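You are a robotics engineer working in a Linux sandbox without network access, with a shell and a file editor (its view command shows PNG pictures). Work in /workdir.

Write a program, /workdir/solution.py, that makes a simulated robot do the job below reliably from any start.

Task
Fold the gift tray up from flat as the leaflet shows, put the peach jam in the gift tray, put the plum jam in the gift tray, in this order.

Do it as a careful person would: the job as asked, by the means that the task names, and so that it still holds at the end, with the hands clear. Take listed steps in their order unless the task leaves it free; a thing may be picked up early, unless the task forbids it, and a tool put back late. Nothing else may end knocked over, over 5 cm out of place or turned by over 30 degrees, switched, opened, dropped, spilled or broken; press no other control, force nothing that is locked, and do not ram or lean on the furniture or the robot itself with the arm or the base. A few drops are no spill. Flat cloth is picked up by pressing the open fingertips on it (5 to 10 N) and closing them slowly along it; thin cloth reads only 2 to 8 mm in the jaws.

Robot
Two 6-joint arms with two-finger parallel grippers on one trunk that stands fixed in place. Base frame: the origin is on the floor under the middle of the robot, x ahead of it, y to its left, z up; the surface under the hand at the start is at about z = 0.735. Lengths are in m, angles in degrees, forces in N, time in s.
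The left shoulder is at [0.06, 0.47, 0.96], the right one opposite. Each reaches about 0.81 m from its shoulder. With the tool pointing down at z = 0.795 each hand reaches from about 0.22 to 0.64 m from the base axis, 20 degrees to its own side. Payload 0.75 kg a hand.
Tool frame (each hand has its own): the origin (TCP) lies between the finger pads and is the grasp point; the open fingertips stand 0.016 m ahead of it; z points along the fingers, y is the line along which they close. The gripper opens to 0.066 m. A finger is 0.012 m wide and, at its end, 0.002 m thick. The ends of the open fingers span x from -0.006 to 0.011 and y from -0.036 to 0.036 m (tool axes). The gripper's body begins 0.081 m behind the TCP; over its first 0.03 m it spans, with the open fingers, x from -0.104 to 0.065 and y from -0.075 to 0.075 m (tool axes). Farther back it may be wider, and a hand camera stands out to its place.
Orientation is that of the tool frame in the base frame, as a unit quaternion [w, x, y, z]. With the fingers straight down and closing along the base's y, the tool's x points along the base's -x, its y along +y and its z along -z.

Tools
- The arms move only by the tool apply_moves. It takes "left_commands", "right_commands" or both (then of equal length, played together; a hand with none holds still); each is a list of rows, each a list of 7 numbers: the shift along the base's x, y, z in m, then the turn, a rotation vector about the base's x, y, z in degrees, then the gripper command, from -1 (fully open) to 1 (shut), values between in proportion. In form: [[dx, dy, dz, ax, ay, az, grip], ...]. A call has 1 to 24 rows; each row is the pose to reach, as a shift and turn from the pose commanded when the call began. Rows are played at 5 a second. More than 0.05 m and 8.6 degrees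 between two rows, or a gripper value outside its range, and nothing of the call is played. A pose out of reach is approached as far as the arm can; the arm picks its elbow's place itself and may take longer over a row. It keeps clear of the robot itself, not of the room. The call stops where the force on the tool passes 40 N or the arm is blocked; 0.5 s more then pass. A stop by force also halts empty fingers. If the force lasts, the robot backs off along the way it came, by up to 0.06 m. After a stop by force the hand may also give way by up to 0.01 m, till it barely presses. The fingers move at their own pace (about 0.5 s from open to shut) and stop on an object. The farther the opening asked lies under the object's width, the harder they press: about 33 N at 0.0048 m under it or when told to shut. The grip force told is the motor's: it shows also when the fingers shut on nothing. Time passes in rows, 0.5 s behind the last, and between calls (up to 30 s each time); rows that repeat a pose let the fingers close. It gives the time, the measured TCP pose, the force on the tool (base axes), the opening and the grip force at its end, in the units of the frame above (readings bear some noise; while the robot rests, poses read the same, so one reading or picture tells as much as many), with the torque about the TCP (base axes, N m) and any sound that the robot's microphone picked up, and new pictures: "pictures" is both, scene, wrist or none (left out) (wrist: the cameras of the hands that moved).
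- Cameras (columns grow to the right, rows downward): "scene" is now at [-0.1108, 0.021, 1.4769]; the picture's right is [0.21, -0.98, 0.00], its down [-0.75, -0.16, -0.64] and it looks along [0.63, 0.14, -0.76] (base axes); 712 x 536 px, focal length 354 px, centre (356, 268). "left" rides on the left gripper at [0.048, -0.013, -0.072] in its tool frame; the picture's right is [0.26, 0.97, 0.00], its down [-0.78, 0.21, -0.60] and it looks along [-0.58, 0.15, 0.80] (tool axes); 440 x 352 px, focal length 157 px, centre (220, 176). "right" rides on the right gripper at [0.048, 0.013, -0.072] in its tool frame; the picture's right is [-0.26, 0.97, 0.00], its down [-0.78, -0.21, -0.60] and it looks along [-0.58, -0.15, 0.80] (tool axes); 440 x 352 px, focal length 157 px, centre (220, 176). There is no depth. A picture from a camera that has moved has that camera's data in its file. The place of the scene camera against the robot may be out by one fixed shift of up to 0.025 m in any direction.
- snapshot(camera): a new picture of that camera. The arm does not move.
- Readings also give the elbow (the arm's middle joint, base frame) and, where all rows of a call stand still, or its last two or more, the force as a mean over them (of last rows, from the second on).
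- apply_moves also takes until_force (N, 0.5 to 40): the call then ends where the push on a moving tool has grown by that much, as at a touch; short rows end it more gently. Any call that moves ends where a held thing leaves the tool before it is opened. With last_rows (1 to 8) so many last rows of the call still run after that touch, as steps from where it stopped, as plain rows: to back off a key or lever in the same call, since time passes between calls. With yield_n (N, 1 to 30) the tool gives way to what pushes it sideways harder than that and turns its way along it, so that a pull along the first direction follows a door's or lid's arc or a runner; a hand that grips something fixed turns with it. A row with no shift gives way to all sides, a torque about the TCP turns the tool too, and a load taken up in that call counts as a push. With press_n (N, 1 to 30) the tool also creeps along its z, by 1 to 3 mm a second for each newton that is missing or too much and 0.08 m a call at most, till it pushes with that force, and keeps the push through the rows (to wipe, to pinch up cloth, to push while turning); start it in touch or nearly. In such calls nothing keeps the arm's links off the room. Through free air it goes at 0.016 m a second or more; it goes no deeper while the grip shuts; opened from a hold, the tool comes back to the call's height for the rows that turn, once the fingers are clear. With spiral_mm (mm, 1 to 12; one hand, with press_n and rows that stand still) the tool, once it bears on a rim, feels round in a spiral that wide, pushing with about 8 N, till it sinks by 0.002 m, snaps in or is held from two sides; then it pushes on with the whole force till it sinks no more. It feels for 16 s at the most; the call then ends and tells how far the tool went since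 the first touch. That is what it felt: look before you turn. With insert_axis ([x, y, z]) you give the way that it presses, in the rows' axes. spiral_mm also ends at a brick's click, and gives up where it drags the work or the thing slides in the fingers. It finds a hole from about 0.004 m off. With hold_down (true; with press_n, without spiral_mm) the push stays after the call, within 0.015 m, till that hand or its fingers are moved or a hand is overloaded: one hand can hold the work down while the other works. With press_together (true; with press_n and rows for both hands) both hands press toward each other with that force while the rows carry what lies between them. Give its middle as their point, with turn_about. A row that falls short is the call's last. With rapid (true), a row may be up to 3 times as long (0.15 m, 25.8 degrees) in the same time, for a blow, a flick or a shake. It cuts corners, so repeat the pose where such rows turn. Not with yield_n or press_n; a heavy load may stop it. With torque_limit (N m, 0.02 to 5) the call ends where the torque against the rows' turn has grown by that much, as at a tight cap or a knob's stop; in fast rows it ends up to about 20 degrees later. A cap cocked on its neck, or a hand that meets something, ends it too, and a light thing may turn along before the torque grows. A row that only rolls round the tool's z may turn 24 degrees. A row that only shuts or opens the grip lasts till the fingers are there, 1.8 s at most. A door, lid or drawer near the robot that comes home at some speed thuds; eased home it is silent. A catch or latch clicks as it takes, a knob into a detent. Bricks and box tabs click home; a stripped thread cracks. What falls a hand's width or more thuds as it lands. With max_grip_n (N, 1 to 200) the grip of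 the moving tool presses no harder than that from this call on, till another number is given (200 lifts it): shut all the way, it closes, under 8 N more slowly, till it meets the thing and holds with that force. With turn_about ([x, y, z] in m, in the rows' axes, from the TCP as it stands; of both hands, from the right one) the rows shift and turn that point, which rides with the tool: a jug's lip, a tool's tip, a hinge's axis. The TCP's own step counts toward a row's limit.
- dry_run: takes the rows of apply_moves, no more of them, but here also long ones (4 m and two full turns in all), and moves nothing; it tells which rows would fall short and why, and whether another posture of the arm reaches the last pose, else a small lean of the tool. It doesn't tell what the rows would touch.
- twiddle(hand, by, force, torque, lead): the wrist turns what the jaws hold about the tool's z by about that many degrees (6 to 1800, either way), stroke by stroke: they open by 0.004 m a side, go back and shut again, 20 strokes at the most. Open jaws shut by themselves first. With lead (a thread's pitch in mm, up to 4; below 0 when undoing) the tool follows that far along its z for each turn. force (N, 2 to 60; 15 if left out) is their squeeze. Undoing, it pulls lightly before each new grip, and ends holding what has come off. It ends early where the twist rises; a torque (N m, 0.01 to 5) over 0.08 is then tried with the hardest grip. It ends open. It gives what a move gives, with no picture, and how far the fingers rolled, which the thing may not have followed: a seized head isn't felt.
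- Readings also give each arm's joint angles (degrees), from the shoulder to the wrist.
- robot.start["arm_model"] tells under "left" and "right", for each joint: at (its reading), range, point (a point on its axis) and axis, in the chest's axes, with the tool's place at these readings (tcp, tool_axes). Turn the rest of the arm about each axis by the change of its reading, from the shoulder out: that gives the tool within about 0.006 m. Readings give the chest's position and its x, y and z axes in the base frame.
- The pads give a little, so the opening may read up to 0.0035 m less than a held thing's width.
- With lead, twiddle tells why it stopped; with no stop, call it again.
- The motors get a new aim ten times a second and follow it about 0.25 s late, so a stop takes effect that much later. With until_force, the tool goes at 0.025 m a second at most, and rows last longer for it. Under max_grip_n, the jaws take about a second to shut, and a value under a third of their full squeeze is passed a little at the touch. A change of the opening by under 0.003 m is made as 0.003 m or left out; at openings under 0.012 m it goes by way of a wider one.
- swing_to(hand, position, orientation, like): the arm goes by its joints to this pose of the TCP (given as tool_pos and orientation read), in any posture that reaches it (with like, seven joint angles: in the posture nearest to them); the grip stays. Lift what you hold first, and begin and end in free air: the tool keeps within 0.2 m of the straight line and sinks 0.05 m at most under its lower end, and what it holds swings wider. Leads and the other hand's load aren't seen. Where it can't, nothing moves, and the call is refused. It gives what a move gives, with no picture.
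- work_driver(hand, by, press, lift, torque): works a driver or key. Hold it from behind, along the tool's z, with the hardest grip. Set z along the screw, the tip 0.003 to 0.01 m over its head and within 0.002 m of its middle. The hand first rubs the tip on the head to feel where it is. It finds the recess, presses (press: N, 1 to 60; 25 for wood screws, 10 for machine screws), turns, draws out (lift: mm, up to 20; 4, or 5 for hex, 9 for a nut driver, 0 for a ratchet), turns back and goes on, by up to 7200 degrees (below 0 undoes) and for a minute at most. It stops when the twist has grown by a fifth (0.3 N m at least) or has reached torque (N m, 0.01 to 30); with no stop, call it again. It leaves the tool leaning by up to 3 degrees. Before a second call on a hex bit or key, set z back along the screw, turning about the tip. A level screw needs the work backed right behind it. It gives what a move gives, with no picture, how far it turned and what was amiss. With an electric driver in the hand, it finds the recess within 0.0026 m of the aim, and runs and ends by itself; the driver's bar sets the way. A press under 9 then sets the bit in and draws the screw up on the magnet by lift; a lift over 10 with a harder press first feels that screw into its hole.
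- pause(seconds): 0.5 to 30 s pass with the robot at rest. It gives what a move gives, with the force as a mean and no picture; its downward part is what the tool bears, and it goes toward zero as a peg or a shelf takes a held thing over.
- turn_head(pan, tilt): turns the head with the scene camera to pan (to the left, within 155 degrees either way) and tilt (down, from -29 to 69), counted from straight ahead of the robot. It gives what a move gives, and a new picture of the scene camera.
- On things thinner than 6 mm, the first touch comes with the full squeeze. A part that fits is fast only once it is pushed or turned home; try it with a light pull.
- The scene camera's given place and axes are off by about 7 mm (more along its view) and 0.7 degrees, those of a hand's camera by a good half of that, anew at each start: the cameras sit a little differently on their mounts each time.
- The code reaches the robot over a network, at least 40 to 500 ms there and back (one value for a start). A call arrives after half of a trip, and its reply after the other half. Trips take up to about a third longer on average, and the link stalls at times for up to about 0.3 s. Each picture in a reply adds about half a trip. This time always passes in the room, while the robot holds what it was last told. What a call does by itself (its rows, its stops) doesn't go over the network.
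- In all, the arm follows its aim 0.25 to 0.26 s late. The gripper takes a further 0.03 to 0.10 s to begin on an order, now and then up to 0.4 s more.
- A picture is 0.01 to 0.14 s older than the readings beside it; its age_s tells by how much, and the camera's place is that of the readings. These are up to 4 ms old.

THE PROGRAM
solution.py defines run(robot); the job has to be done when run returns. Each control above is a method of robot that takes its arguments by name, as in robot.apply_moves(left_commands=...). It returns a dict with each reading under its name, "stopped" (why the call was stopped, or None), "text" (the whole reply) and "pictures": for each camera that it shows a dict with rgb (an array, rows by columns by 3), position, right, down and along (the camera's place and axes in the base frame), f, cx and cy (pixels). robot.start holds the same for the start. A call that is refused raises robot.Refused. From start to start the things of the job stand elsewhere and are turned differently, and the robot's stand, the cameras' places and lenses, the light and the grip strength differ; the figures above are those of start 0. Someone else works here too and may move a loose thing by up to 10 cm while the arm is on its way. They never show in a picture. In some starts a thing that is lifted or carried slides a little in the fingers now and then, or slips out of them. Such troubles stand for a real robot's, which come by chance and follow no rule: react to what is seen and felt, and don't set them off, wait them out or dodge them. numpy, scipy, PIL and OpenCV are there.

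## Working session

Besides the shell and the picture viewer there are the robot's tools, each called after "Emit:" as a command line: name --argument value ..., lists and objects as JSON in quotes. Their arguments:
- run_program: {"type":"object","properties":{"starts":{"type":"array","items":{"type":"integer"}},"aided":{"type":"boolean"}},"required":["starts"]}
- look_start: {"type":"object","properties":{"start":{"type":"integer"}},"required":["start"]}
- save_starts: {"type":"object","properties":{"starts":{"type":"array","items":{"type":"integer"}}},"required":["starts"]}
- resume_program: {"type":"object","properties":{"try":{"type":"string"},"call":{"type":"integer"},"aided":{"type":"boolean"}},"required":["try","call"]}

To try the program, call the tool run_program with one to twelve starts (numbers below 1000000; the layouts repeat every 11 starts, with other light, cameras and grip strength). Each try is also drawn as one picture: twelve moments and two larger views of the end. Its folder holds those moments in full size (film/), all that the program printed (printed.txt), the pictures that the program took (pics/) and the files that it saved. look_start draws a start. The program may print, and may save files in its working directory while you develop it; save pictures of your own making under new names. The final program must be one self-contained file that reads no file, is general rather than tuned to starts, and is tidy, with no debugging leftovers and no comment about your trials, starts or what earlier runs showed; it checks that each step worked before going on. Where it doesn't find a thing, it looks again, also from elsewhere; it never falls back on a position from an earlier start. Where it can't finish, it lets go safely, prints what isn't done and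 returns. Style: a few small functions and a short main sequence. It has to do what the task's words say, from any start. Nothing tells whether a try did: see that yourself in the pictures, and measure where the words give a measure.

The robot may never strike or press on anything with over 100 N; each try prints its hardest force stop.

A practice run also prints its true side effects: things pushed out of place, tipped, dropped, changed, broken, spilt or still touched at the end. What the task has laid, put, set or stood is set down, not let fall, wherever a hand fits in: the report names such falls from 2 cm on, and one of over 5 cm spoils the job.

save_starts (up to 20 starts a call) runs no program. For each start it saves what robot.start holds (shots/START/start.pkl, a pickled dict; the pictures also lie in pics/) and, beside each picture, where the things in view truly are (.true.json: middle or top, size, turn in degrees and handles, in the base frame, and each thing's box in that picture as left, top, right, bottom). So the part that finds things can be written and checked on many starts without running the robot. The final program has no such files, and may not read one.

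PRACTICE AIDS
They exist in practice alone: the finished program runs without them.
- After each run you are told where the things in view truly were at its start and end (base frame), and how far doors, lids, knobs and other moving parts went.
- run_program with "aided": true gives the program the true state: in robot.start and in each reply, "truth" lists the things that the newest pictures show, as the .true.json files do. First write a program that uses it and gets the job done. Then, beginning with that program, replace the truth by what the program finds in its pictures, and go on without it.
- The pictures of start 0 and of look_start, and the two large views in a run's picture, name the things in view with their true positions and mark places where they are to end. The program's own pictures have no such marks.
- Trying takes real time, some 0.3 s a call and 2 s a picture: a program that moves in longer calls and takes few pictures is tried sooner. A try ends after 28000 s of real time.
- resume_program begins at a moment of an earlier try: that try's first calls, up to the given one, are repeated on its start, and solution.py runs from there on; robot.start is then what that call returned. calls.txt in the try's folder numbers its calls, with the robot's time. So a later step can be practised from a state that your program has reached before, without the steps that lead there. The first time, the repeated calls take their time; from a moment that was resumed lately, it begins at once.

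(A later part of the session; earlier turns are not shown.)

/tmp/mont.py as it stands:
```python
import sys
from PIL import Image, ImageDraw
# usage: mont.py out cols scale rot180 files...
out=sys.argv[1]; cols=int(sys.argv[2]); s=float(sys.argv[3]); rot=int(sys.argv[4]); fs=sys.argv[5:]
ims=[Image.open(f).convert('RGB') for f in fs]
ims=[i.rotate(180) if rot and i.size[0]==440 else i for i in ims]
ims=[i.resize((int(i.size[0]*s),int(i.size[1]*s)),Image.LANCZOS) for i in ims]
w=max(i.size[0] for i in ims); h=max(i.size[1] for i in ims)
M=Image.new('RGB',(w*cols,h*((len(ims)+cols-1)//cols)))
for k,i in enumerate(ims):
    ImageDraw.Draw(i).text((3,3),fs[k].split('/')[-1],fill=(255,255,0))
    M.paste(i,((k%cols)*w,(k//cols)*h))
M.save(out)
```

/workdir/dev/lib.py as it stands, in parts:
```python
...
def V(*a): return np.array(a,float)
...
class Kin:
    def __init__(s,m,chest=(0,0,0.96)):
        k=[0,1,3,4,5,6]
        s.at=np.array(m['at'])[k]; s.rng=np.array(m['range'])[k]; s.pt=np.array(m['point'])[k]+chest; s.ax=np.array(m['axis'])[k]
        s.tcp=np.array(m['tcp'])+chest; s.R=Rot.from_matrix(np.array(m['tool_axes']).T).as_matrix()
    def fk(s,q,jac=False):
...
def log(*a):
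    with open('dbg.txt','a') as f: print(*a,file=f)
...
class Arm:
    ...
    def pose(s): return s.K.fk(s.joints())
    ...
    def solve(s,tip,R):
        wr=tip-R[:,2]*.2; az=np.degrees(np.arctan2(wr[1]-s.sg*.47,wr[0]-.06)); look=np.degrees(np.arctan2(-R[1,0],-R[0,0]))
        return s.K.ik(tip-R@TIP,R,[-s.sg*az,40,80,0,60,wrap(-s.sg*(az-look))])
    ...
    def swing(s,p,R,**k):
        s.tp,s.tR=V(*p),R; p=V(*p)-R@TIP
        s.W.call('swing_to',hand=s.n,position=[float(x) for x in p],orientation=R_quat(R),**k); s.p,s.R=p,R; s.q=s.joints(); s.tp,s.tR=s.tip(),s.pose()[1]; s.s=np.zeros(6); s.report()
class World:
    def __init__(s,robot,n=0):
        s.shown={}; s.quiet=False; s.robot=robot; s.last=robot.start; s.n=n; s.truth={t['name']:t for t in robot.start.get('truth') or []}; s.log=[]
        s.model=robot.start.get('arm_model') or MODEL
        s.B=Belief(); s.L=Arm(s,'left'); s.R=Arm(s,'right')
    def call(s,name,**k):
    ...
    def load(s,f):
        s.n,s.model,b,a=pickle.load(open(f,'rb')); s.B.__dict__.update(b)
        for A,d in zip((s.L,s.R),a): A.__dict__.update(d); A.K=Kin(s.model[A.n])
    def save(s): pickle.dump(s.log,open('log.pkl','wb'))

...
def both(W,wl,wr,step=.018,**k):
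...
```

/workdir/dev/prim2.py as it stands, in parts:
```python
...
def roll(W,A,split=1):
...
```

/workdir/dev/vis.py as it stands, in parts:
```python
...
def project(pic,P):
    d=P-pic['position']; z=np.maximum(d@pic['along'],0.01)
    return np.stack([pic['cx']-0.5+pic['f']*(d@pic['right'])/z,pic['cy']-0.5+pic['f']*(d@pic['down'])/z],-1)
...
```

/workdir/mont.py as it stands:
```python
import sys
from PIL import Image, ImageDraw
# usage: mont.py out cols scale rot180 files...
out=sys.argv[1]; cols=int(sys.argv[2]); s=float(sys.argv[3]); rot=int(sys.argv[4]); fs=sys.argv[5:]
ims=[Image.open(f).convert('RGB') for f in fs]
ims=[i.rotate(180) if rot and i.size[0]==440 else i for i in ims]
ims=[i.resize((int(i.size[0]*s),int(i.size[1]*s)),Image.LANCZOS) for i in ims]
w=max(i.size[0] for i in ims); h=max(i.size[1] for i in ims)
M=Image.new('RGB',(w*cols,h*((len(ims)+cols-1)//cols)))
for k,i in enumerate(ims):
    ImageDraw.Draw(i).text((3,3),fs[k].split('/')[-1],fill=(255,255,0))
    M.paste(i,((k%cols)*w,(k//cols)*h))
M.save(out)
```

```bash
cd /workdir; cat runs/068_start0/calls.txt | tail -5; cat > /tmp/t.py <<'EOF'
exec(open('/workdir/dev/lib.py').read()); exec(open('/workdir/dev/vis.py').read())
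n,model,b,a=pickle.load(open('/workdir/runs/068_start0/state230.pkl','rb'))
print({k:v for k,v in a[0].items()})
lg=pickle.load(open('/workdir/runs/068_start0/log.pkl','rb')); print(lg[-1]['text']); print(lg[-1].keys())
EOF
python3 /tmp/t.py; python3 mont.py /tmp/v/a.png 3 1 0 runs/068_start0/p2{19,20,21,23,26,27}_left.png
```

```text
226 478.3 s apply_moves
227 479.9 s apply_moves
228 480.9 s apply_moves
229 481.9 s apply_moves
230 482.9 s apply_moves
{'n': 'left', 'sg': 1, 'p': array([ 0.3392, -0.0857,  0.7882]), 'R': array([[-0.3907,  0.9052,  0.1675],
       [ 0.861 ,  0.4237, -0.2814],
       [-0.3257,  0.0342, -0.9449]]), 'g': -0.8787878787878789, 'tp': array([ 0.3349, -0.0942,  0.775 ]), 'tR': array([[-0.4116,  0.899 ,  0.1498],
       [ 0.8448,  0.438 , -0.3075],
       [-0.342 ,  0.    , -0.9397]]), 'F': array([0., 0., 0.]), 'q': array([64.0316, 53.9266, 57.5394, -0.0049, 48.5827, -0.0401]), 's': array([0., 1., 0., 0., 0., 0.]), 'bias': array([[ 0.0045,  0.064 , -0.0694,  0.0401,  0.09  ,  0.    ],
       [ 0.0048,  0.    , -0.4218,  0.    ,  0.134 , -0.1004]])}
clock: 479.9
left_tool_pos: [0.3412, -0.0911, 0.8084]
left_orientation: [0.122, 0.538, 0.832, -0.067]
left_wrist_force: [2.0, -4.0, 2.2]
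left_wrist_torque: [0.27, 0.11, -0.01]
left_gripper_width: 0.0496
left_gripper_force: 32.9
left_joint angles: [63.6, 56.4, 0.0, 48.2, -0.6, 59.5, -2.0]
left_elbow: [0.186, 0.217, 1.076]
right_tool_pos: [0.3304, -0.2619, 0.9066]
right_orientation: [0.008, -0.024, 1.0, 0.009]
right_wrist_force: [3.5, 2.6, -1.7]
right_wrist_torque: [0.02, -0.03, 0.0]
right_gripper_width: 0.0
right_gripper_force: 25.1
right_joint angles: [37.4, 3.3, 0.0, 116.6, 0.4, 58.8, 34.4]
right_elbow: [0.121, -0.423, 1.2561]
left joints allow a turn about the tool's z of: [170.0, -170.0]
chest position: [0.0, 0.0, 0.9599]
chest axes: [[1.0, 0.0, 0.0], [0.0, 1.0, 0.0], [0.0, 0.0, 1.0]]
head pan, tilt: [12.4, 49.9]
dict_keys(['stopped', 'text', 'clock', 'left_tool_pos', 'left_orientation', 'left_wrist_force', 'left_wrist_torque', 'left_gripper_width', 'left_gripper_force', 'left_joint angles', 'left_elbow', 'right_tool_pos', 'right_orientation', 'right_wrist_force', 'right_wrist_torque', 'right_gripper_width', 'right_gripper_force', 'right_joint angles', 'right_elbow', "left joints allow a turn about the tool's z of", 'chest position', 'chest axes', 'head pan, tilt', 'truth', 'pictures', 'n', 'last'])
```

View /tmp/v/a.png

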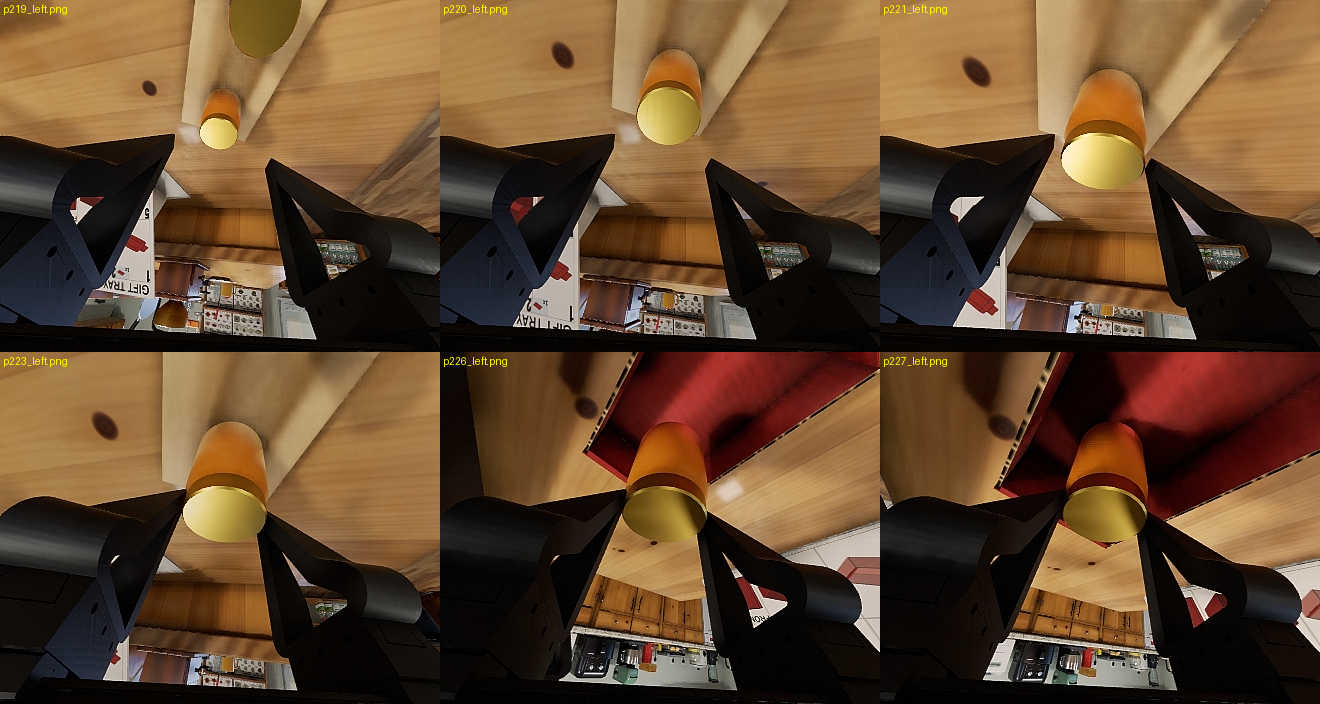

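```bash
cd /workdir; cat > /tmp/t.py <<'EOF'
exec(open('/workdir/dev/lib.py').read()); exec(open('/workdir/dev/vis.py').read())
tiles=[]
for n in range(20):
    s=pickle.load(open(f'/workdir/shots/{n}/start.pkl','rb')); t=json.load(open(f'/workdir/shots/{n}/pics/000_scene.true.json'))
    if n==0: print(type(t),list(t)[:5]); 
    T={q['name']:q for q in (t['things'] if 'things' in t else t[list(t)[-1]])}
    pic=s['pictures']['scene']
    print(n,T['gift tray']['centre'][2] if 'gift tray' in T else None,s['left_tool_pos'],s['right_tool_pos'],s['chest position'],s['head pan, tilt'],round(pic['f']),np.round(pic['position'],2),round(s['pictures']['left']['f']),round(s['left_gripper_width'],3))
    try:
        c=(V(*T['peach jam']['centre'])+V(*T['plum jam']['centre']))/2; p=project(pic,c).astype(int)
        tiles.append(cv2.resize(pic['rgb'][max(0,p[1]-40):p[1]+40,max(0,p[0]-45):p[0]+45],(270,240),interpolation=cv2.INTER_CUBIC))
    except Exception as e: print('x',e)
while len(tiles)%5: tiles.append(tiles[0]*0)
Image.fromarray(np.vstack([np.hstack(tiles[i:i+5]) for i in range(0,len(tiles),5)])).save('/tmp/v/a.png')
EOF
cd /tmp; python3 /tmp/t.py
```

```text
<class 'dict'> ['time_s', 'things']
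0 0.736 [0.4335, 0.374, 1.0672] [0.3499, -0.05, 0.9806] [0.0, 0.0, 0.9599] [12.4, 49.9] 354 [-0.11  0.02  1.48] 157 0.066
1 0.736 [0.3529, 0.2244, 1.0531] [0.3324, -0.123, 1.0504] [0.0001, -0.0, 0.9599] [-6.9, 50.1] 300 [-0.11 -0.01  1.48] 157 0.066
2 0.736 [0.4335, 0.2645, 1.0029] [0.2691, -0.1074, 1.062] [-0.0, 0.0001, 0.96] [17.2, 44.7] 278 [-0.11  0.03  1.49] 157 0.066
3 0.736 [0.3875, 0.2634, 1.0405] [0.3374, -0.108, 1.0207] [-0.0001, 0.0001, 0.9599] [0.4, 49.9] 277 [-0.11  0.    1.48] 157 0.066
4 0.736 [0.3555, 0.2209, 1.0696] [0.3447, -0.0793, 0.9949] [0.0001, -0.0, 0.9599] [8.2, 52.8] 293 [-0.11  0.01  1.47] 157 0.066
5 0.736 [0.319, 0.7226, 0.9607] [0.3305, -0.1274, 1.0425] [0.0001, -0.0001, 0.9601] [3.6, 44.3] 365 [-0.1   0.01  1.49] 157 0.066
6 0.736 [0.3439, 0.2387, 1.0129] [0.345, -0.0785, 1.0061] [0.0001, -0.0002, 0.9598] [-10.4, 58.0] 300 [-0.12 -0.02  1.46] 157 0.066
7 0.736 [0.3632, 0.2077, 1.0136] [0.3484, -0.0594, 0.9711] [0.0, -0.0001, 0.9601] [2.3, 46.3] 331 [-0.1   0.    1.48] 157 0.066
8 0.736 [0.3413, 0.2415, 1.0091] [0.3482, -0.0628, 0.9724] [-0.0002, -0.0001, 0.96] [17.5, 56.0] 306 [-0.12  0.03  1.47] 157 0.066
9 0.736 [0.4363, 0.2484, 0.9868] [0.371, -0.1924, 0.9756] [-0.0002, -0.0001, 0.9602] [-1.4, 54.0] 307 [-0.11 -0.    1.47] 157 0.066
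10 0.736 [0.3417, 0.2415, 1.0347] [0.2852, -0.0535, 1.0663] [-0.0, 0.0001, 0.96] [12.0, 50.9] 356 [-0.11  0.02  1.48] 157 0.066
11 0.736 [0.307, 0.177, 1.0617] [0.3704, -0.6529, 0.9317] [-0.0, -0.0001, 0.96] [9.5, 46.9] 339 [-0.11  0.02  1.48] 157 0.066
12 0.736 [0.3568, 0.2181, 1.0681] [0.3253, -0.1405, 1.0183] [-0.0, -0.0002, 0.96] [15.9, 44.1] 324 [-0.11  0.03  1.49] 157 0.066
13 0.736 [0.36, 0.2137, 1.0132] [0.3398, -0.0987, 0.9953] [0.0, 0.0001, 0.9601] [-4.0, 50.8] 370 [-0.11 -0.01  1.48] 157 0.066
14 0.736 [0.3051, 0.1802, 1.0722] [0.2797, -0.0764, 1.0489] [-0.0, -0.0001, 0.9599] [2.0, 50.2] 322 [-0.11  0.    1.48] 157 0.066
15 0.736 [0.3583, 0.2784, 0.9758] [0.3401, -0.0975, 0.987] [0.0001, -0.0002, 0.96] [14.1, 50.7] 302 [-0.11  0.02  1.48] 157 0.066
16 0.736 [0.3196, 0.7237, 1.006] [0.3309, -0.1262, 1.0345] [0.0001, -0.0001, 0.96] [-6.2, 44.3] 266 [-0.1  -0.01  1.49] 157 0.066
17 0.736 [0.4558, 0.2737, 0.9908] [0.3378, -0.1061, 1.0106] [-0.0001, 0.0, 0.96] [8.5, 43.6] 271 [-0.1   0.02  1.49] 157 0.066
18 0.736 [0.3442, 0.2381, 1.0472] [0.2877, -0.0339, 1.0376] [0.0, -0.0002, 0.9601] [9.1, 53.7] 340 [-0.12  0.01  1.47] 157 0.066
19 0.736 [0.3591, 0.2142, 0.9926] [0.3455, -0.0765, 1.0061] [0.0002, 0.0001, 0.9601] [-2.4, 44.6] 340 [-0.1  -0.    1.49] 157 0.066
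```

View /tmp/v/a.png

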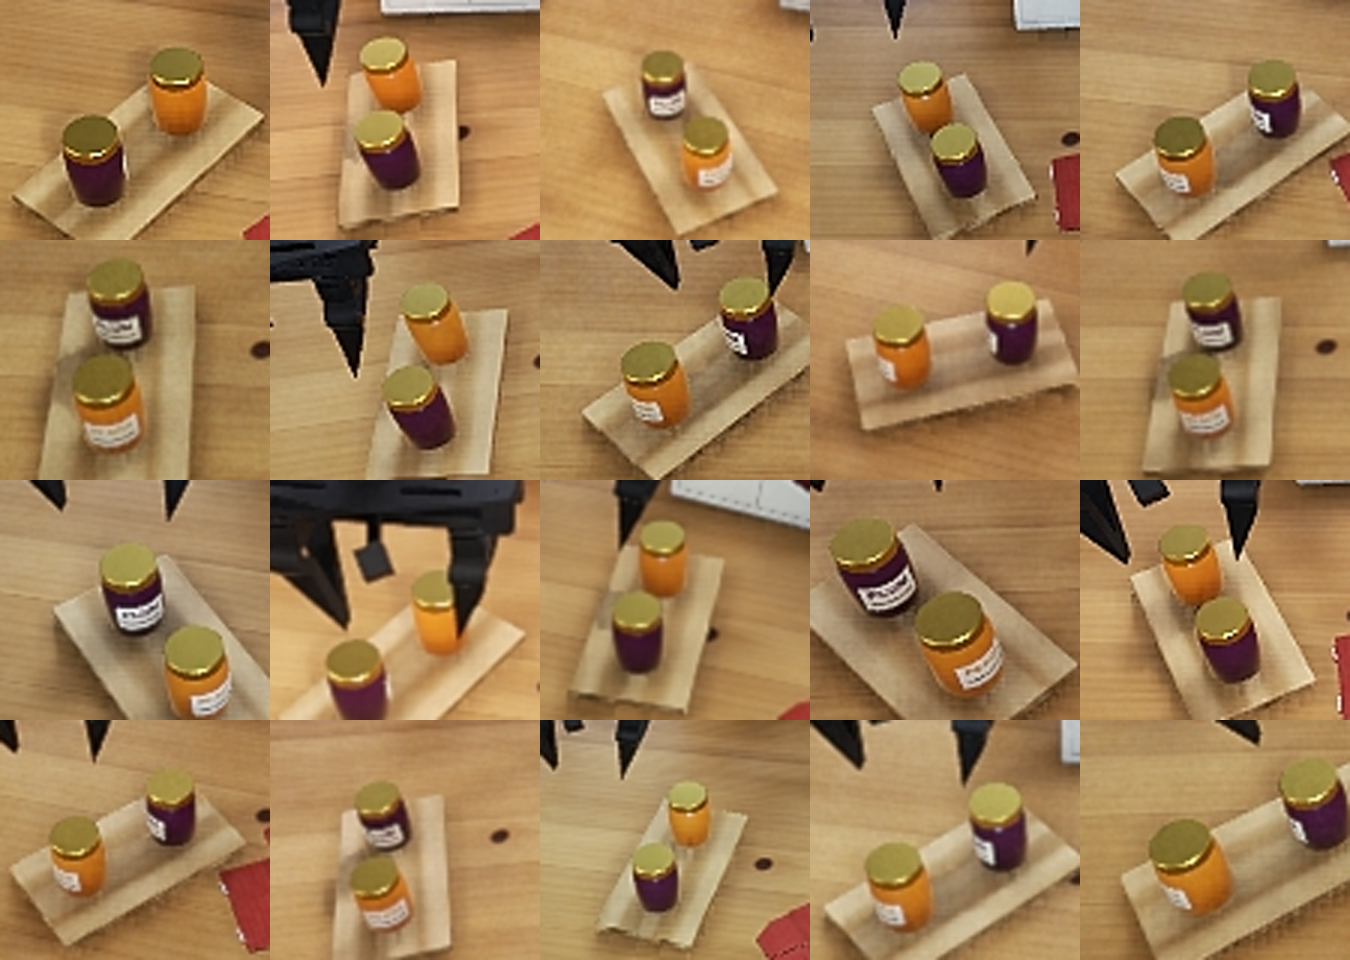

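```bash
mkdir -p /workdir/src; cd /workdir/src; cat > a_arm.py <<'EOF'
"""Fold the gift tray up from flat, then put the peach jam and the plum jam in it.

Lengths in the base frame are in m, those on the tray and between the jaws in mm; angles are in degrees.
"""
import re
from typing import NamedTuple

import cv2
import numpy as np
from numpy.linalg import norm
from scipy import ndimage
from scipy.optimize import least_squares
from scipy.spatial.transform import Rotation

TABLE = 0.735
UP = np.array([0.0, 0.0, 1.0])
DOWN = np.diag([-1.0, 1.0, -1.0])


class Trouble(Exception):
    """A step cannot go on as planned."""


# ---------------------------------------------------------------- geometry

def vec(*numbers):
    return np.array(numbers, float)


def wrap(angle, period=360):
    return (angle + period / 2) % period - period / 2


def cos_sin(angle):
    return np.cos(np.radians(angle)), np.sin(np.radians(angle))


def heading(angle):
    return vec(*cos_sin(angle), 0)


def bearing(direction):
    return np.degrees(np.arctan2(direction[1], direction[0]))


def turned(rotation_vector):
    return Rotation.from_rotvec(rotation_vector, degrees=True).as_matrix()


def turn_between(old, new):
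    return Rotation.from_matrix(new @ old.T).as_rotvec(degrees=True)


def hand_axes(look, toward=0.0, tilt=0.0):
    """A hand that points down, its camera facing heading `look`, its fingers tilted toward heading `toward`."""
    return turned(heading(toward - 90) * tilt) @ turned(UP * look) @ DOWN


# ---------------------------------------------------------------- arms

TIP = vec(0.003, 0, 0.016)                     # between the fingertips, in the tool frame
JOINTS = [0, 1, 3, 4, 5, 6]                    # the entries of a joint reading that move
SOFTNESS = vec(0.12, 0.17, 0.17, 1, 0.5, 1)    # degrees that each joint gives per N m
OPEN, SHUT = 66, 0


class Aim(NamedTuple):
    """Where the fingertips are to be, and with what force they are to push there."""
    tip: np.ndarray
    axes: np.ndarray
    jaws: float
    push: np.ndarray = vec(0, 0, 0)
    resting: bool = False

    def by(self, shift):
        return self._replace(tip=self.tip + shift, push=vec(0, 0, 0), resting=False)

    def raised(self, mm):
        return self.by(UP * mm / 1000)

    def opened(self, jaws):
        return self._replace(jaws=jaws)

    def pushing(self, force):
        return self._replace(push=force)

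    def leaning(self, newtons):
        return self._replace(push=-UP * newtons, resting=True)


class Row(NamedTuple):
    """An aim, the joints' angles and last directions there, and the pose that the motors are told for it."""
    aim: Aim
    joints: np.ndarray
    drift: np.ndarray
    position: np.ndarray
    axes: np.ndarray


class Chain:
    """The kinematics of one arm."""

    def __init__(self, model, chest):
        self.zero, self.limits, self.axes, points = (np.array(model[k])[JOINTS] for k in ("at", "range", "axis", "point"))
        self.points, self.tcp = points + chest, np.add(model["tcp"], chest)
        self.tool = Rotation.from_matrix(np.transpose(model["tool_axes"])).as_matrix()

    def forward(self, joints):
        """The tool's place, its axes and the Jacobian."""
        axes, shift, lines = np.eye(3), np.zeros(3), []
        for axis, point, step in zip(self.axes, self.points, turned(self.axes * (joints - self.zero)[:, None])):
            lines.append((axes @ axis, axes @ point + shift))
            axes, shift = axes @ step, shift + axes @ (point - step @ point)
        place, (spin, pivot) = axes @ self.tcp + shift, np.swapaxes(lines, 0, 1)
        return place, axes @ self.tool, np.c_[np.cross(spin, place - pivot), spin].T

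    def inverse(self, place, axes, joints):
        for _ in range(100):
            at, at_axes, jacobian = self.forward(joints)
            miss = np.r_[place - at, np.radians(turn_between(at_axes, axes))]
            if abs(miss).max() < 1e-5:
                break
            step = np.degrees(np.linalg.solve(jacobian.T @ jacobian + 1e-5 * np.eye(6), jacobian.T @ miss))
            joints = np.clip(joints + step * min(1, 15 / abs(step).max()), *self.limits.T)
        if norm(miss) > 0.002:
            raise Trouble("a pose is out of reach")
        return joints


class Arm:
    """One arm, steered by its fingertips, with allowance for the joints' offsets, friction and softness."""

    def __init__(self, cell, name):
        self.cell, self.name, self.sign = cell, name, 1 if name == "left" else -1
        self.chain = Chain(cell.now["arm_model"][name], cell.now["chest position"])
        self.shoulder = self.chain.points[1]
        self.learnt = np.zeros((2, 6))
        self.row = self.row_here(OPEN)

    @property
    def aim(self):
        return self.row.aim

    @property
    def offsets(self):
        return self.cell.belief.mean[CAMERA[self.name]]

    def read(self, what):
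        return self.cell.now[f"{self.name}_{what}"]

    def width(self):
        return 1000 * self.read("gripper_width")

    def read_pose(self):
        return np.array(self.read("tool_pos")), Rotation.from_quat(np.roll(self.read("orientation"), -1)).as_matrix()

    def read_joints(self):
        return self.chain.inverse(*self.read_pose(), np.array(self.read("joint angles"))[JOINTS])

    def aim_of(self, joints, jaws):
        place, axes, _ = self.chain.forward(joints)
        return Aim(place + axes @ TIP, axes, jaws)

    def row_here(self, jaws):
        joints = self.read_joints() + self.offsets
        return Row(self.aim_of(joints, jaws), joints, np.zeros(6), *self.read_pose())

    def correct(self, change):
        """Take up a change in the estimate of the joints' offsets."""
        joints = self.row.joints + change
        tip, axes = self.aim_of(joints, SHUT)[:2]
        self.row = self.row._replace(joints=joints, aim=self.aim._replace(tip=tip, axes=axes))

    def posture(self, aim):
        """The joint angles for an aim, elbow up."""
        outward = bearing(aim.tip - 0.2 * aim.axes[:, 2] - self.shoulder)
        guess = vec(-self.sign * outward, 40, 80, 0, 60, wrap(self.sign * (bearing(-aim.axes[:, 0]) - outward)))
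        return self.chain.inverse(aim.tip - aim.axes @ TIP, aim.axes, guess)

    def row_for(self, aim, last):
        joints = self.chain.inverse(aim.tip - aim.axes @ TIP, aim.axes, last.joints)
        drift = vec(0, 1, 0, 0, 0, 0) if aim.resting else np.clip(last.drift + 10 * (joints - last.joints), -1, 1)
        jacobian = self.chain.forward(joints)[2]
        rising = vec(-0.16, 0.25, 0.05, -0.2, -0.3, -0.2) + self.learnt[0]
        falling = vec(0.16, -0.5 - 6 * jacobian[2, 1], 0.95, 0.18, 0.22, 0.2) + self.learnt[1]
        lag = (rising * (1 + drift) + falling * (1 - drift)) / 2
        give = SOFTNESS * (jacobian.T @ np.r_[aim.push, np.cross(aim.axes @ TIP, aim.push)])
        return Row(aim, joints, drift, *self.chain.forward(joints - self.offsets - lag + give)[:2])

    def plan(self, aims, step):
        """For each aim, the rows that lead to it in a straight line."""
        row, legs = self.row, []
        for aim in aims:
            start, rows = row.aim, []
            shift, turn, push = aim.tip - start.tip, turn_between(start.axes, aim.axes), aim.push - start.push
            count = int(max(norm(shift) / step, norm(turn) / max(5, 250 * step), norm(push) / 6) + 0.999) or 1
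            for t in np.arange(1, count + 1) / count:
                last, row = row, self.row_for(aim._replace(
                    tip=start.tip + t * shift, axes=turned(t * turn) @ start.axes, push=start.push + t * push), row)
                jump, twist = row.position - last.position, turn_between(last.axes, row.axes)
                if norm(jump) > 0.048 or norm(twist) > 8.4:
                    rows.append(row._replace(position=last.position + jump / 2, axes=turned(twist / 2) @ last.axes))
                rows.append(row)
            legs.append(rows)
        return legs

    def commands(self, rows):
        return [np.r_[row.position - self.row.position, turn_between(self.row.axes, row.axes),
                      1 - row.aim.jaws / 33].tolist() for row in rows]

    def swing(self, row):
        """Tell the motors a row's pose outright; later rows count from it."""
        orientation = np.roll(Rotation.from_matrix(row.axes).as_quat(), 1)
        self.cell.call("swing_to", hand=self.name, position=row.position.tolist(), orientation=orientation.tolist(),
                       like=np.insert(row.joints, 2, 0).tolist())
        self.row = row

    def anchor(self):
        self.swing(self.row_here(self.aim.jaws))

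    def move(self, *aims, step=0.02, **options):
        self.cell.play({self: aims}, step, **options)

    def fly(self, *aims, step=0.02, **options):
        """Move through free air, and learn from the miss how far the joints lag."""
        self.move(*aims, step=step, **options)
        miss = np.clip(self.read_joints() + self.offsets - self.row.joints, -0.6, 0.6)
        self.learnt += vec(0.2, 0.4, 0.4, 0.15, 0.15, 0.15) * miss * [self.row.drift > 0.99, self.row.drift < -0.99]

    def travel(self, aim, height=0.125, **options):
        """Go to an aim over everything on the table."""
        start, end = (a.by(UP * max(0, TABLE + height - a.tip[2])) for a in (self.aim, aim))
        first, last = self.row.joints, self.posture(end)
        count = int(abs(last - first).max() / 30) + 1
        between = [aim._replace(tip=start.tip + t * (end.tip - start.tip), axes=self.chain.forward(first + t * (last - first))[1])
                   for t in np.arange(1, count) / count]
        self.fly(start, *between, end, aim, step=0.03, **options)

    def parked(self):
        return Aim(self.shoulder + vec(0.3, -0.05 * self.sign, 0.02), hand_axes(0), OPEN)

EOF
cat > b_tray.py <<'EOF'

# ---------------------------------------------------------------- the tray's shape

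def mirrored(*half):
    return np.array(half + tuple((x, -y) for x, y in half[::-1]), float)


# The panels' outlines: the first number runs away from the crease, the second along it.
CARD = 0.003
FLOOR = mirrored((-93.2, 56.5), (93.2, 56.5))
LONG_WALL = mirrored((0, 90), (53.5, 90))
EAR_SHAPE = np.array([(0, 3), (47, 4), (52, 7), (52, 36), (27, 50), (0, 51.5)])
END_FLAP = mirrored((0, 58.5), (53.2, 58.5)), mirrored((0, 54.3), (6.7, 54.3)), mirrored((0, 54.2), (51, 51.6))
SLOT = np.array([(84.3, 18), (84.3, 42), (88.9, 42), (88.9, 18)])

# What is estimated: the tray's x, y and heading, its creases' angles, and what is amiss with each camera's pose.
# Walls are named by their side across the tray, ends by their side along it, ears by both.
POSE = [0, 1, 2]
WALL = {1: 3, -1: 4}
EAR = {(1, 1): 5, (1, -1): 6, (-1, 1): 7, (-1, -1): 8}
END = {1: [9, 10, 11], -1: [12, 13, 14]}
CREASES = list(range(3, 15))
CAMERA = {"left": slice(15, 21), "right": slice(21, 27), "scene": slice(27, 33)}


def bent(away, normal, angle):
    c, s = cos_sin(angle)
    return c * away + s * normal, c * normal - s * away


def panels(state):
    """For each panel: origin, axis away from its crease, axis along it, inner normal and outline."""
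    along, across, middle = heading(state[2]), heading(state[2] + 90), vec(state[0], state[1], TABLE + CARD / 2)
    found = [(middle, along, across, UP, FLOOR)]
    for side in WALL:
        origin = middle + side * across * 0.0565
        away, normal = bent(side * across, UP, state[WALL[side]])
        found.append((origin, away, along, normal, LONG_WALL))
        for end in END:
            ear_away, ear_normal = bent(end * along, normal, state[EAR[end, side]])
            found.append((origin + end * along * 0.09, ear_away, away, ear_normal, EAR_SHAPE))
    for end in END:
        origin, away, normal = middle + end * along * 0.0932, end * along, UP
        for crease, outline in zip(END[end], END_FLAP):
            away, normal = bent(away, normal, state[crease])
            found.append((origin, away, across, normal, outline))
            origin = origin + away * outline[1, 0] / 1000
    return found


def edge_samples():
    """Points on the panels' edges: panel, place (2), direction of the edge (2), outward normal (2), on a slot."""
    loops = [(k, panel[4], False) for k, panel in enumerate(panels(np.zeros(15)))]
    loops += [(0, SLOT * corner, True) for corner in EAR]
    samples = []
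    for panel, outline, slot in loops:
        for p, q in zip(outline, np.roll(outline, -1, 0)):
            tangent = (q - p) / norm(q - p)
            normal = vec(tangent[1], -tangent[0])
            normal *= np.sign(normal @ (p - outline.mean(0))) * (-1 if slot else 1)
            if not slot or norm(q - p) > 6:
                samples += [(panel, *(p + s * tangent), *tangent, *normal, slot) for s in np.arange(2.5, norm(q - p) - 2, 4)]
    return np.array(samples)


EDGES = edge_samples()


def panel_frames(state):
    return np.array([panel[:4] for panel in panels(state)])


def on_card(frames, samples, face, shift=0):
    """The samples' places in the base frame, on the given face of the card."""
    frame, xy = frames[samples[:, 0].astype(int)], samples[:, 1:3] + shift
    return frame[:, 0] + (xy[:, :1] * frame[:, 1] + xy[:, 1:] * frame[:, 2]) / 1000 + face[:, None] * frame[:, 3] * CARD / 2


# ---------------------------------------------------------------- cameras

def project(camera, points):
    ray = points - camera["position"]
    depth = np.maximum(ray @ camera["along"], 0.01)
    flat = np.stack([ray @ camera["right"], ray @ camera["down"]], -1) / depth[..., None]
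    return camera["f"] * flat + vec(camera["cx"], camera["cy"]) - 0.5


def back_project(camera, pixels, z):
    flat = (pixels + 0.5 - vec(camera["cx"], camera["cy"])) / camera["f"]
    ray = flat[..., :1] * camera["right"] + flat[..., 1:] * camera["down"] + camera["along"]
    return camera["position"] + ray * (z - camera["position"][2]) / np.minimum(ray[..., 2:], -1e-3)


def displaced(camera, change, about=None):
    """The camera shifted by change[:3] and turned by change[3:]."""
    turn, about = turned(change[3:]), camera["position"] if about is None else about
    return dict(camera, position=about + change[:3] + turn @ (camera["position"] - about),
                **{axis: turn @ camera[axis] for axis in ("right", "down", "along")})


def corrected(view, estimate):
    change = estimate[CAMERA[view["name"]]]
    if view["name"] == "scene":
        return displaced(view, change)
    change = view["jacobian"] @ change
    return displaced(view, np.r_[np.radians(change[:3]), change[3:]], view["tcp"])


def sample(image, pixels):
    return ndimage.map_coordinates(image, [pixels[..., 1], pixels[..., 0]], order=1, mode="nearest")


FINGER = np.array([(0.0109, 0.0403, 0.001), (0.008, 0.033, 0.016), (-0.002, 0.033, 0.016), (-0.0048, 0.033, 0.001)])


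def finger_edges(camera):
    """Pixels on the outline of the open fingertips, and its normals there."""
    pixels, normals = [], []
    for side in (1, -1):
        corners = project(camera, FINGER * [1, side, 1])
        for a, b in zip(corners, corners[1:]):
            normal = vec(b[1] - a[1], a[0] - b[0]) / norm(b - a)
            pixels += [a + t * (b - a) for t in np.linspace(0.2, 0.8, 7)]
            normals += [normal * np.sign(normal @ (a - corners.mean(0)))] * 7
    return np.array(pixels), np.array(normals)


def find_mount(picture, arm):
    """How a hand camera truly sits in the tool frame, told from the dark open fingertips in its picture."""
    place, axes = arm.read_pose()
    camera = dict(picture, position=(picture["position"] - place) @ axes,
                  **{axis: picture[axis] @ axes for axis in ("right", "down", "along")})
    light = cv2.GaussianBlur(picture["rgb"].max(2).astype("f4"), (0, 0), 0.7)
    capped = np.minimum(cv2.GaussianBlur(light, (0, 0), 1.0), 110)
    shifts = np.mgrid[-16:16.1:1.5, -16:16.1:1.5].reshape(2, -1).T / 1000
    depth, guesses = (FINGER.mean(0) * [1, 0, 1] - camera["position"]) @ camera["along"], []
    for ahead in np.arange(-0.018, 0.0181, 0.003):
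        pixels, normals = finger_edges(displaced(camera, np.r_[ahead * camera["along"], 0, 0, 0]))
        pixels = pixels - (shifts * camera["f"] / (depth - ahead))[:, None]
        score = (sample(capped, pixels + 2.5 * normals) - 2 * sample(capped, pixels - 2.5 * normals)).mean(1)
        right, down = shifts[score.argmax()]
        guesses.append((score.max(), *(ahead * camera["along"] + right * camera["right"] + down * camera["down"]), 0, 0, 0))
    mount = np.array(max(guesses)[1:])
    for reach in (4, 3, 2):
        (pixels, normals), along = finger_edges(displaced(camera, mount)), np.arange(-reach - 1, reach + 1.01, 0.5)
        rise = np.maximum(np.gradient(sample(light, pixels[:, None] + along[:, None] * normals[:, None]), axis=1), 0)
        rise = np.where(rise > 0.5 * rise.max(1, keepdims=True), rise, 0) ** 2
        seen = pixels + normals * (rise @ along / (rise.sum(1) + 1e-9))[:, None]
        mount = least_squares(
            lambda m: np.r_[((finger_edges(displaced(camera, m))[0] - seen) * normals).sum(1), m[:3] / 0.005, m[3:] / 0.4],
            mount, loss="soft_l1", f_scale=0.7, x_scale=[0.001] * 3 + [0.5] * 3).x
    return mount


# ---------------------------------------------------------------- seeing the tray

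def colour_maps(rgb):
    """Maps that tell the red card from the rest; `vote` is 1 on card, -1 off it, and 0 where it is too dark to tell."""
    red, green, blue = np.moveaxis(cv2.GaussianBlur(rgb.astype("f4"), (0, 0), 0.6), 2, 0)
    ratio = (red - green) / (red + green + 8)
    vote = ((ratio > 0.36) & (red > 45)).astype("f4") - ((ratio < 0.3) & (red > 55))
    return dict(redness=red - 1.9 * green + 0.45 * blue, ratio=ratio, red=red, vote=vote)


def fill(mask, camera, corners):
    """Draw the part of a convex polygon that lies before the camera."""
    depth = (corners - camera["position"]) @ camera["along"] - 0.015
    if depth.min() < 0:
        kept = []
        for p, q, d, e in zip(corners, np.roll(corners, -1, 0), depth, np.roll(depth, -1)):
            kept += [p] * int(d >= 0) + ([p + (q - p) * d / (d - e)] if d * e < 0 else [])
        corners = np.array(kept)
    if len(corners):
        cv2.fillConvexPoly(mask, np.round(project(camera, corners) * 16).astype("i4"), 1, shift=4)


def silhouettes(views, estimate):
    faces = [origin + (outline[:, :1] * away + outline[:, 1:] * along) / 1000
             for origin, away, along, _, outline in panels(estimate)]
    for view in views:
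        camera, mask = corrected(view, estimate), np.zeros(view["vote"].shape, "u1")
        for corners in faces:
            fill(mask, camera, corners)
        yield view, mask.view(bool)


def overlap(views, estimate):
    """Roughly how many cm2 of the modelled tray look like card, less those that do not."""
    return sum(view["vote"][mask].sum() * view["pixel_area"] for view, mask in silhouettes(views, estimate))


def agreement(views, estimate):
    """The share of the modelled tray that looks like card, of all that is lit."""
    votes = np.concatenate([view["vote"][mask] * view["pixel_area"] for view, mask in silhouettes(views, estimate)])
    return votes.clip(0).sum() / (abs(votes).sum() + 1e-9)


def hidden(camera, state, points, own):
    """Whether the rays to these points meet another panel than their own."""
    rays, met = points - camera["position"], np.zeros(len(points), bool)
    for k, (origin, away, along, normal, outline) in enumerate(panels(state)):
        origin = origin + normal * CARD / 2 * np.sign((camera["position"] - origin) @ normal)
        t = (origin - camera["position"]) @ normal / (rays @ normal + 1e-12)
        hit, edge = 1000 * (camera["position"] + t[:, None] * rays - origin), np.roll(outline, -1, 0) - outline
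        inside = (edge[:, 0] * ((hit @ along)[:, None] - outline[:, 1])
                  - edge[:, 1] * ((hit @ away)[:, None] - outline[:, 0])) / norm(edge, axis=1)
        met |= ((inside > -0.3).all(1) | (inside < 0.3).all(1)) & (t > 0) & (own != k)
    return met


def outline_points(camera, state, reach):
    """The edge samples that lie on the tray's outline in a picture, with their face, pixel and outward normal."""
    frames = panel_frames(state)
    frame = frames[EDGES[:, 0].astype(int)]
    face = np.sign(((camera["position"] - frame[:, 0]) * frame[:, 3]).sum(1))
    points = on_card(frames, EDGES, face)
    pixels = project(camera, points)
    tangent, outward = (project(camera, on_card(frames, EDGES, face, EDGES[:, k:k + 2])) - pixels for k in (3, 5))
    normals = tangent[:, ::-1] * [1, -1] / (norm(tangent, axis=1, keepdims=True) + 1e-9)
    scale = (normals * outward).sum(1)
    shown = ((pixels > 3) & (pixels < np.array(camera["red"].shape[::-1]) - 4)).all(1)
    shown &= (points - camera["position"]) @ camera["along"] > 0.02
    shown &= np.where(EDGES[:, 7], (abs(scale) > 0.55) & (reach < 4), abs(scale) > 0.08)
    for gap in (1, 3, 6):
        shown &= ~hidden(camera, state, on_card(frames, EDGES, face, gap * EDGES[:, 5:7]), EDGES[:, 0])
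    return EDGES[shown], face[shown], pixels[shown], (normals * np.sign(scale)[:, None])[shown]


def match_edges(camera, state, reach):
    """Pair the outline's points with where the card's edge is seen, up to `reach` pixels along their normals."""
    samples, face, pixels, normals = outline_points(camera, state, reach)
    along = np.arange(-reach - 2.5, reach + 2.51, 0.5)
    lines = pixels[:, None] + along[:, None] * normals[:, None]
    redness, ratio, red = (sample(camera[k], lines) for k in ("redness", "ratio", "red"))
    card, other, at = (ratio > 0.36) & (red > 45), (ratio < 0.3) & (red > 55), np.arange(5, len(along) - 5)
    edge = card[:, at - 3] & card[:, at - 5] & ~card[:, at + 3] & (other[:, at + 3] | other[:, at + 5] | (samples[:, 7:] > 0))
    score = edge * (redness[:, at - 1] - redness[:, at + 1]) / (1 + (along[at] / reach) ** 2)
    found, near = score.max(1) > 8, at[score.argmax(1)][:, None] + np.arange(-3, 4)
    fall = np.maximum(np.take_along_axis(redness, near - 1, 1) - np.take_along_axis(redness, near + 1, 1), 0) ** 2
    offset = (fall * along[near]).sum(1) / (fall.sum(1) + 1e-9)
    return samples[found], face[found], (pixels + offset[:, None] * normals)[found], normals[found]


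def climb(score, start, steps):
    """Pattern search for a higher score, along the entries that have a step."""
    best, moves = score(start), np.diag(steps)[steps > 0]
    for scale in (1, 0.5, 0.25):
        for _ in range(8):
            before = best
            for move in np.r_[moves, -moves] * scale:
                if (value := score(start + move)) > best:
                    start, best = start + move, value
            if best == before:
                break
    return start


class Belief:
    """A Gaussian estimate of the tray, of the joints' offsets and of the scene camera's error."""

    FINE = np.r_[0.003, 0.003, 1.5, [4] * 12, [1.5] * 12, [np.inf] * 6]
    NUDGE = np.r_[1e-4, 1e-4, [0.05] * 13, [0.02] * 12, [1e-4] * 3, [0.02] * 3]

    def __init__(self):
        self.mean = np.zeros(33)
        self.cov = np.diag(np.r_[0.1, 0.1, 30, [0.3] * 12, [0.5, 0.6, 0.6, 2.5, 2.5, 3.5] * 2, [0.012] * 3, [0.7] * 3] ** 2)
        self.unsure = {}

    def loosen(self, entries, spread):
        entries = np.r_[entries]
        self.cov[entries, entries] += np.square(spread)

    def expect(self, entries, values, spread, others=()):
        """These entries have changed: likely to `values`, else to one of `others`."""
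        self.mean[entries] = values
        self.loosen(entries, spread)
        if len(others):
            self.unsure[tuple(np.r_[entries])] = others

    def rough_fit(self, views):
        """Bring what is uncertain near enough for the edges to be matched, by the silhouette alone."""
        start, spread = self.mean.copy(), np.sqrt(np.diag(self.cov))
        for entries, others in self.unsure.items():
            guesses = np.tile(start, (len(others) + 1, 1))
            guesses[1:, entries] = np.reshape(others, (len(others), -1))
            start = max(guesses, key=lambda guess: overlap(views, guess) - 3 * (guess != start).any())
        steps = np.where(spread > self.FINE, np.minimum(spread, 4 * self.FINE), 0)
        return start, climb(lambda x: overlap(views, x) - 0.3 * np.square((x - start) / spread).sum(), start, steps)

    def fine_fit(self, views, prior, estimate):
        """Robust Gauss-Newton fit of the model's outline to the card's edges."""
        weight = np.linalg.inv(self.cov)
        free = np.r_[(slice(15), *(CAMERA[view["name"]] for view in views))]
        for widest in (10, 6, 4, 3, 2.5):
            reaches = [max(2.5, widest * (0.4 if view["name"] == "scene" else 1)) for view in views]
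            pairs = [match_edges(corrected(view, estimate), estimate, reach) for view, reach in zip(views, reaches)]
            reach = np.repeat(reaches, [len(pair[0]) for pair in pairs])

            def misses(x):
                frames = panel_frames(x)
                return np.concatenate([((project(corrected(view, x), on_card(frames, samples, face)) - seen) * normals).sum(1)
                                       for view, (samples, face, seen, normals) in zip(views, pairs)])

            miss, slope, step = misses(estimate), np.zeros((len(reach), 33)), np.zeros(33)
            for k in free:
                slope[:, k] = (misses(estimate + np.diag(self.NUDGE)[k]) - miss) / self.NUDGE[k]
            for strictness in (1.5, 2.5, 4, 4):
                trust = 1 / (1 + ((miss + slope @ step) * strictness / reach) ** 2) / np.maximum(reach / 2, 1.5) ** 2
                information = slope.T * trust @ slope + weight
                step = -np.linalg.solve(information, slope.T * trust @ miss + weight @ (estimate - prior))
            estimate = estimate + step
        return estimate, np.linalg.inv(information), int((abs(misses(estimate)) < 1).sum())

    def update(self, views):
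        """Take in the views, if the tray shows in them about as believed."""
        mean, cov, points = self.fine_fit(views, *self.rough_fit(views))
        if points < 40 or agreement(views, mean) < 0.88:
            return False
        self.mean, self.cov, self.unsure = mean, cov, {}
        return True

    def search(self, view):
        """Look for the tray anywhere on the table before the robot."""
        pixels = np.moveaxis(np.indices(view["vote"].shape)[::-1], 0, -1)
        places = back_project(corrected(view, self.mean), pixels, TABLE)
        near = (places[..., 0] > 0.15) & (places[..., 0] < 0.85) & (abs(places[..., 1]) < 0.55)
        labels = ndimage.label(ndimage.binary_closing((view["vote"] > 0) & near))[0]
        card = labels == 1 + np.bincount(labels.ravel(), minlength=2)[1:].argmax()
        if card.sum() * view["pixel_area"] < 80:
            return False
        guesses = [np.r_[places[card].mean(0)[:2], self.mean[2] + turn, self.mean[3:]] for turn in range(-90, 90, 15)]
        guesses = [climb(lambda x: overlap([view], x), guess, np.r_[0.02, 0.02, 6, np.zeros(30)])
                   for guess in sorted(guesses, key=lambda x: -overlap([view], x))[:3]]
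        self.expect(POSE, max(guesses, key=lambda x: overlap([view], x))[POSE], (0.02, 0.02, 5))
        return self.update([view])

EOF
```

```text
(no output)
```

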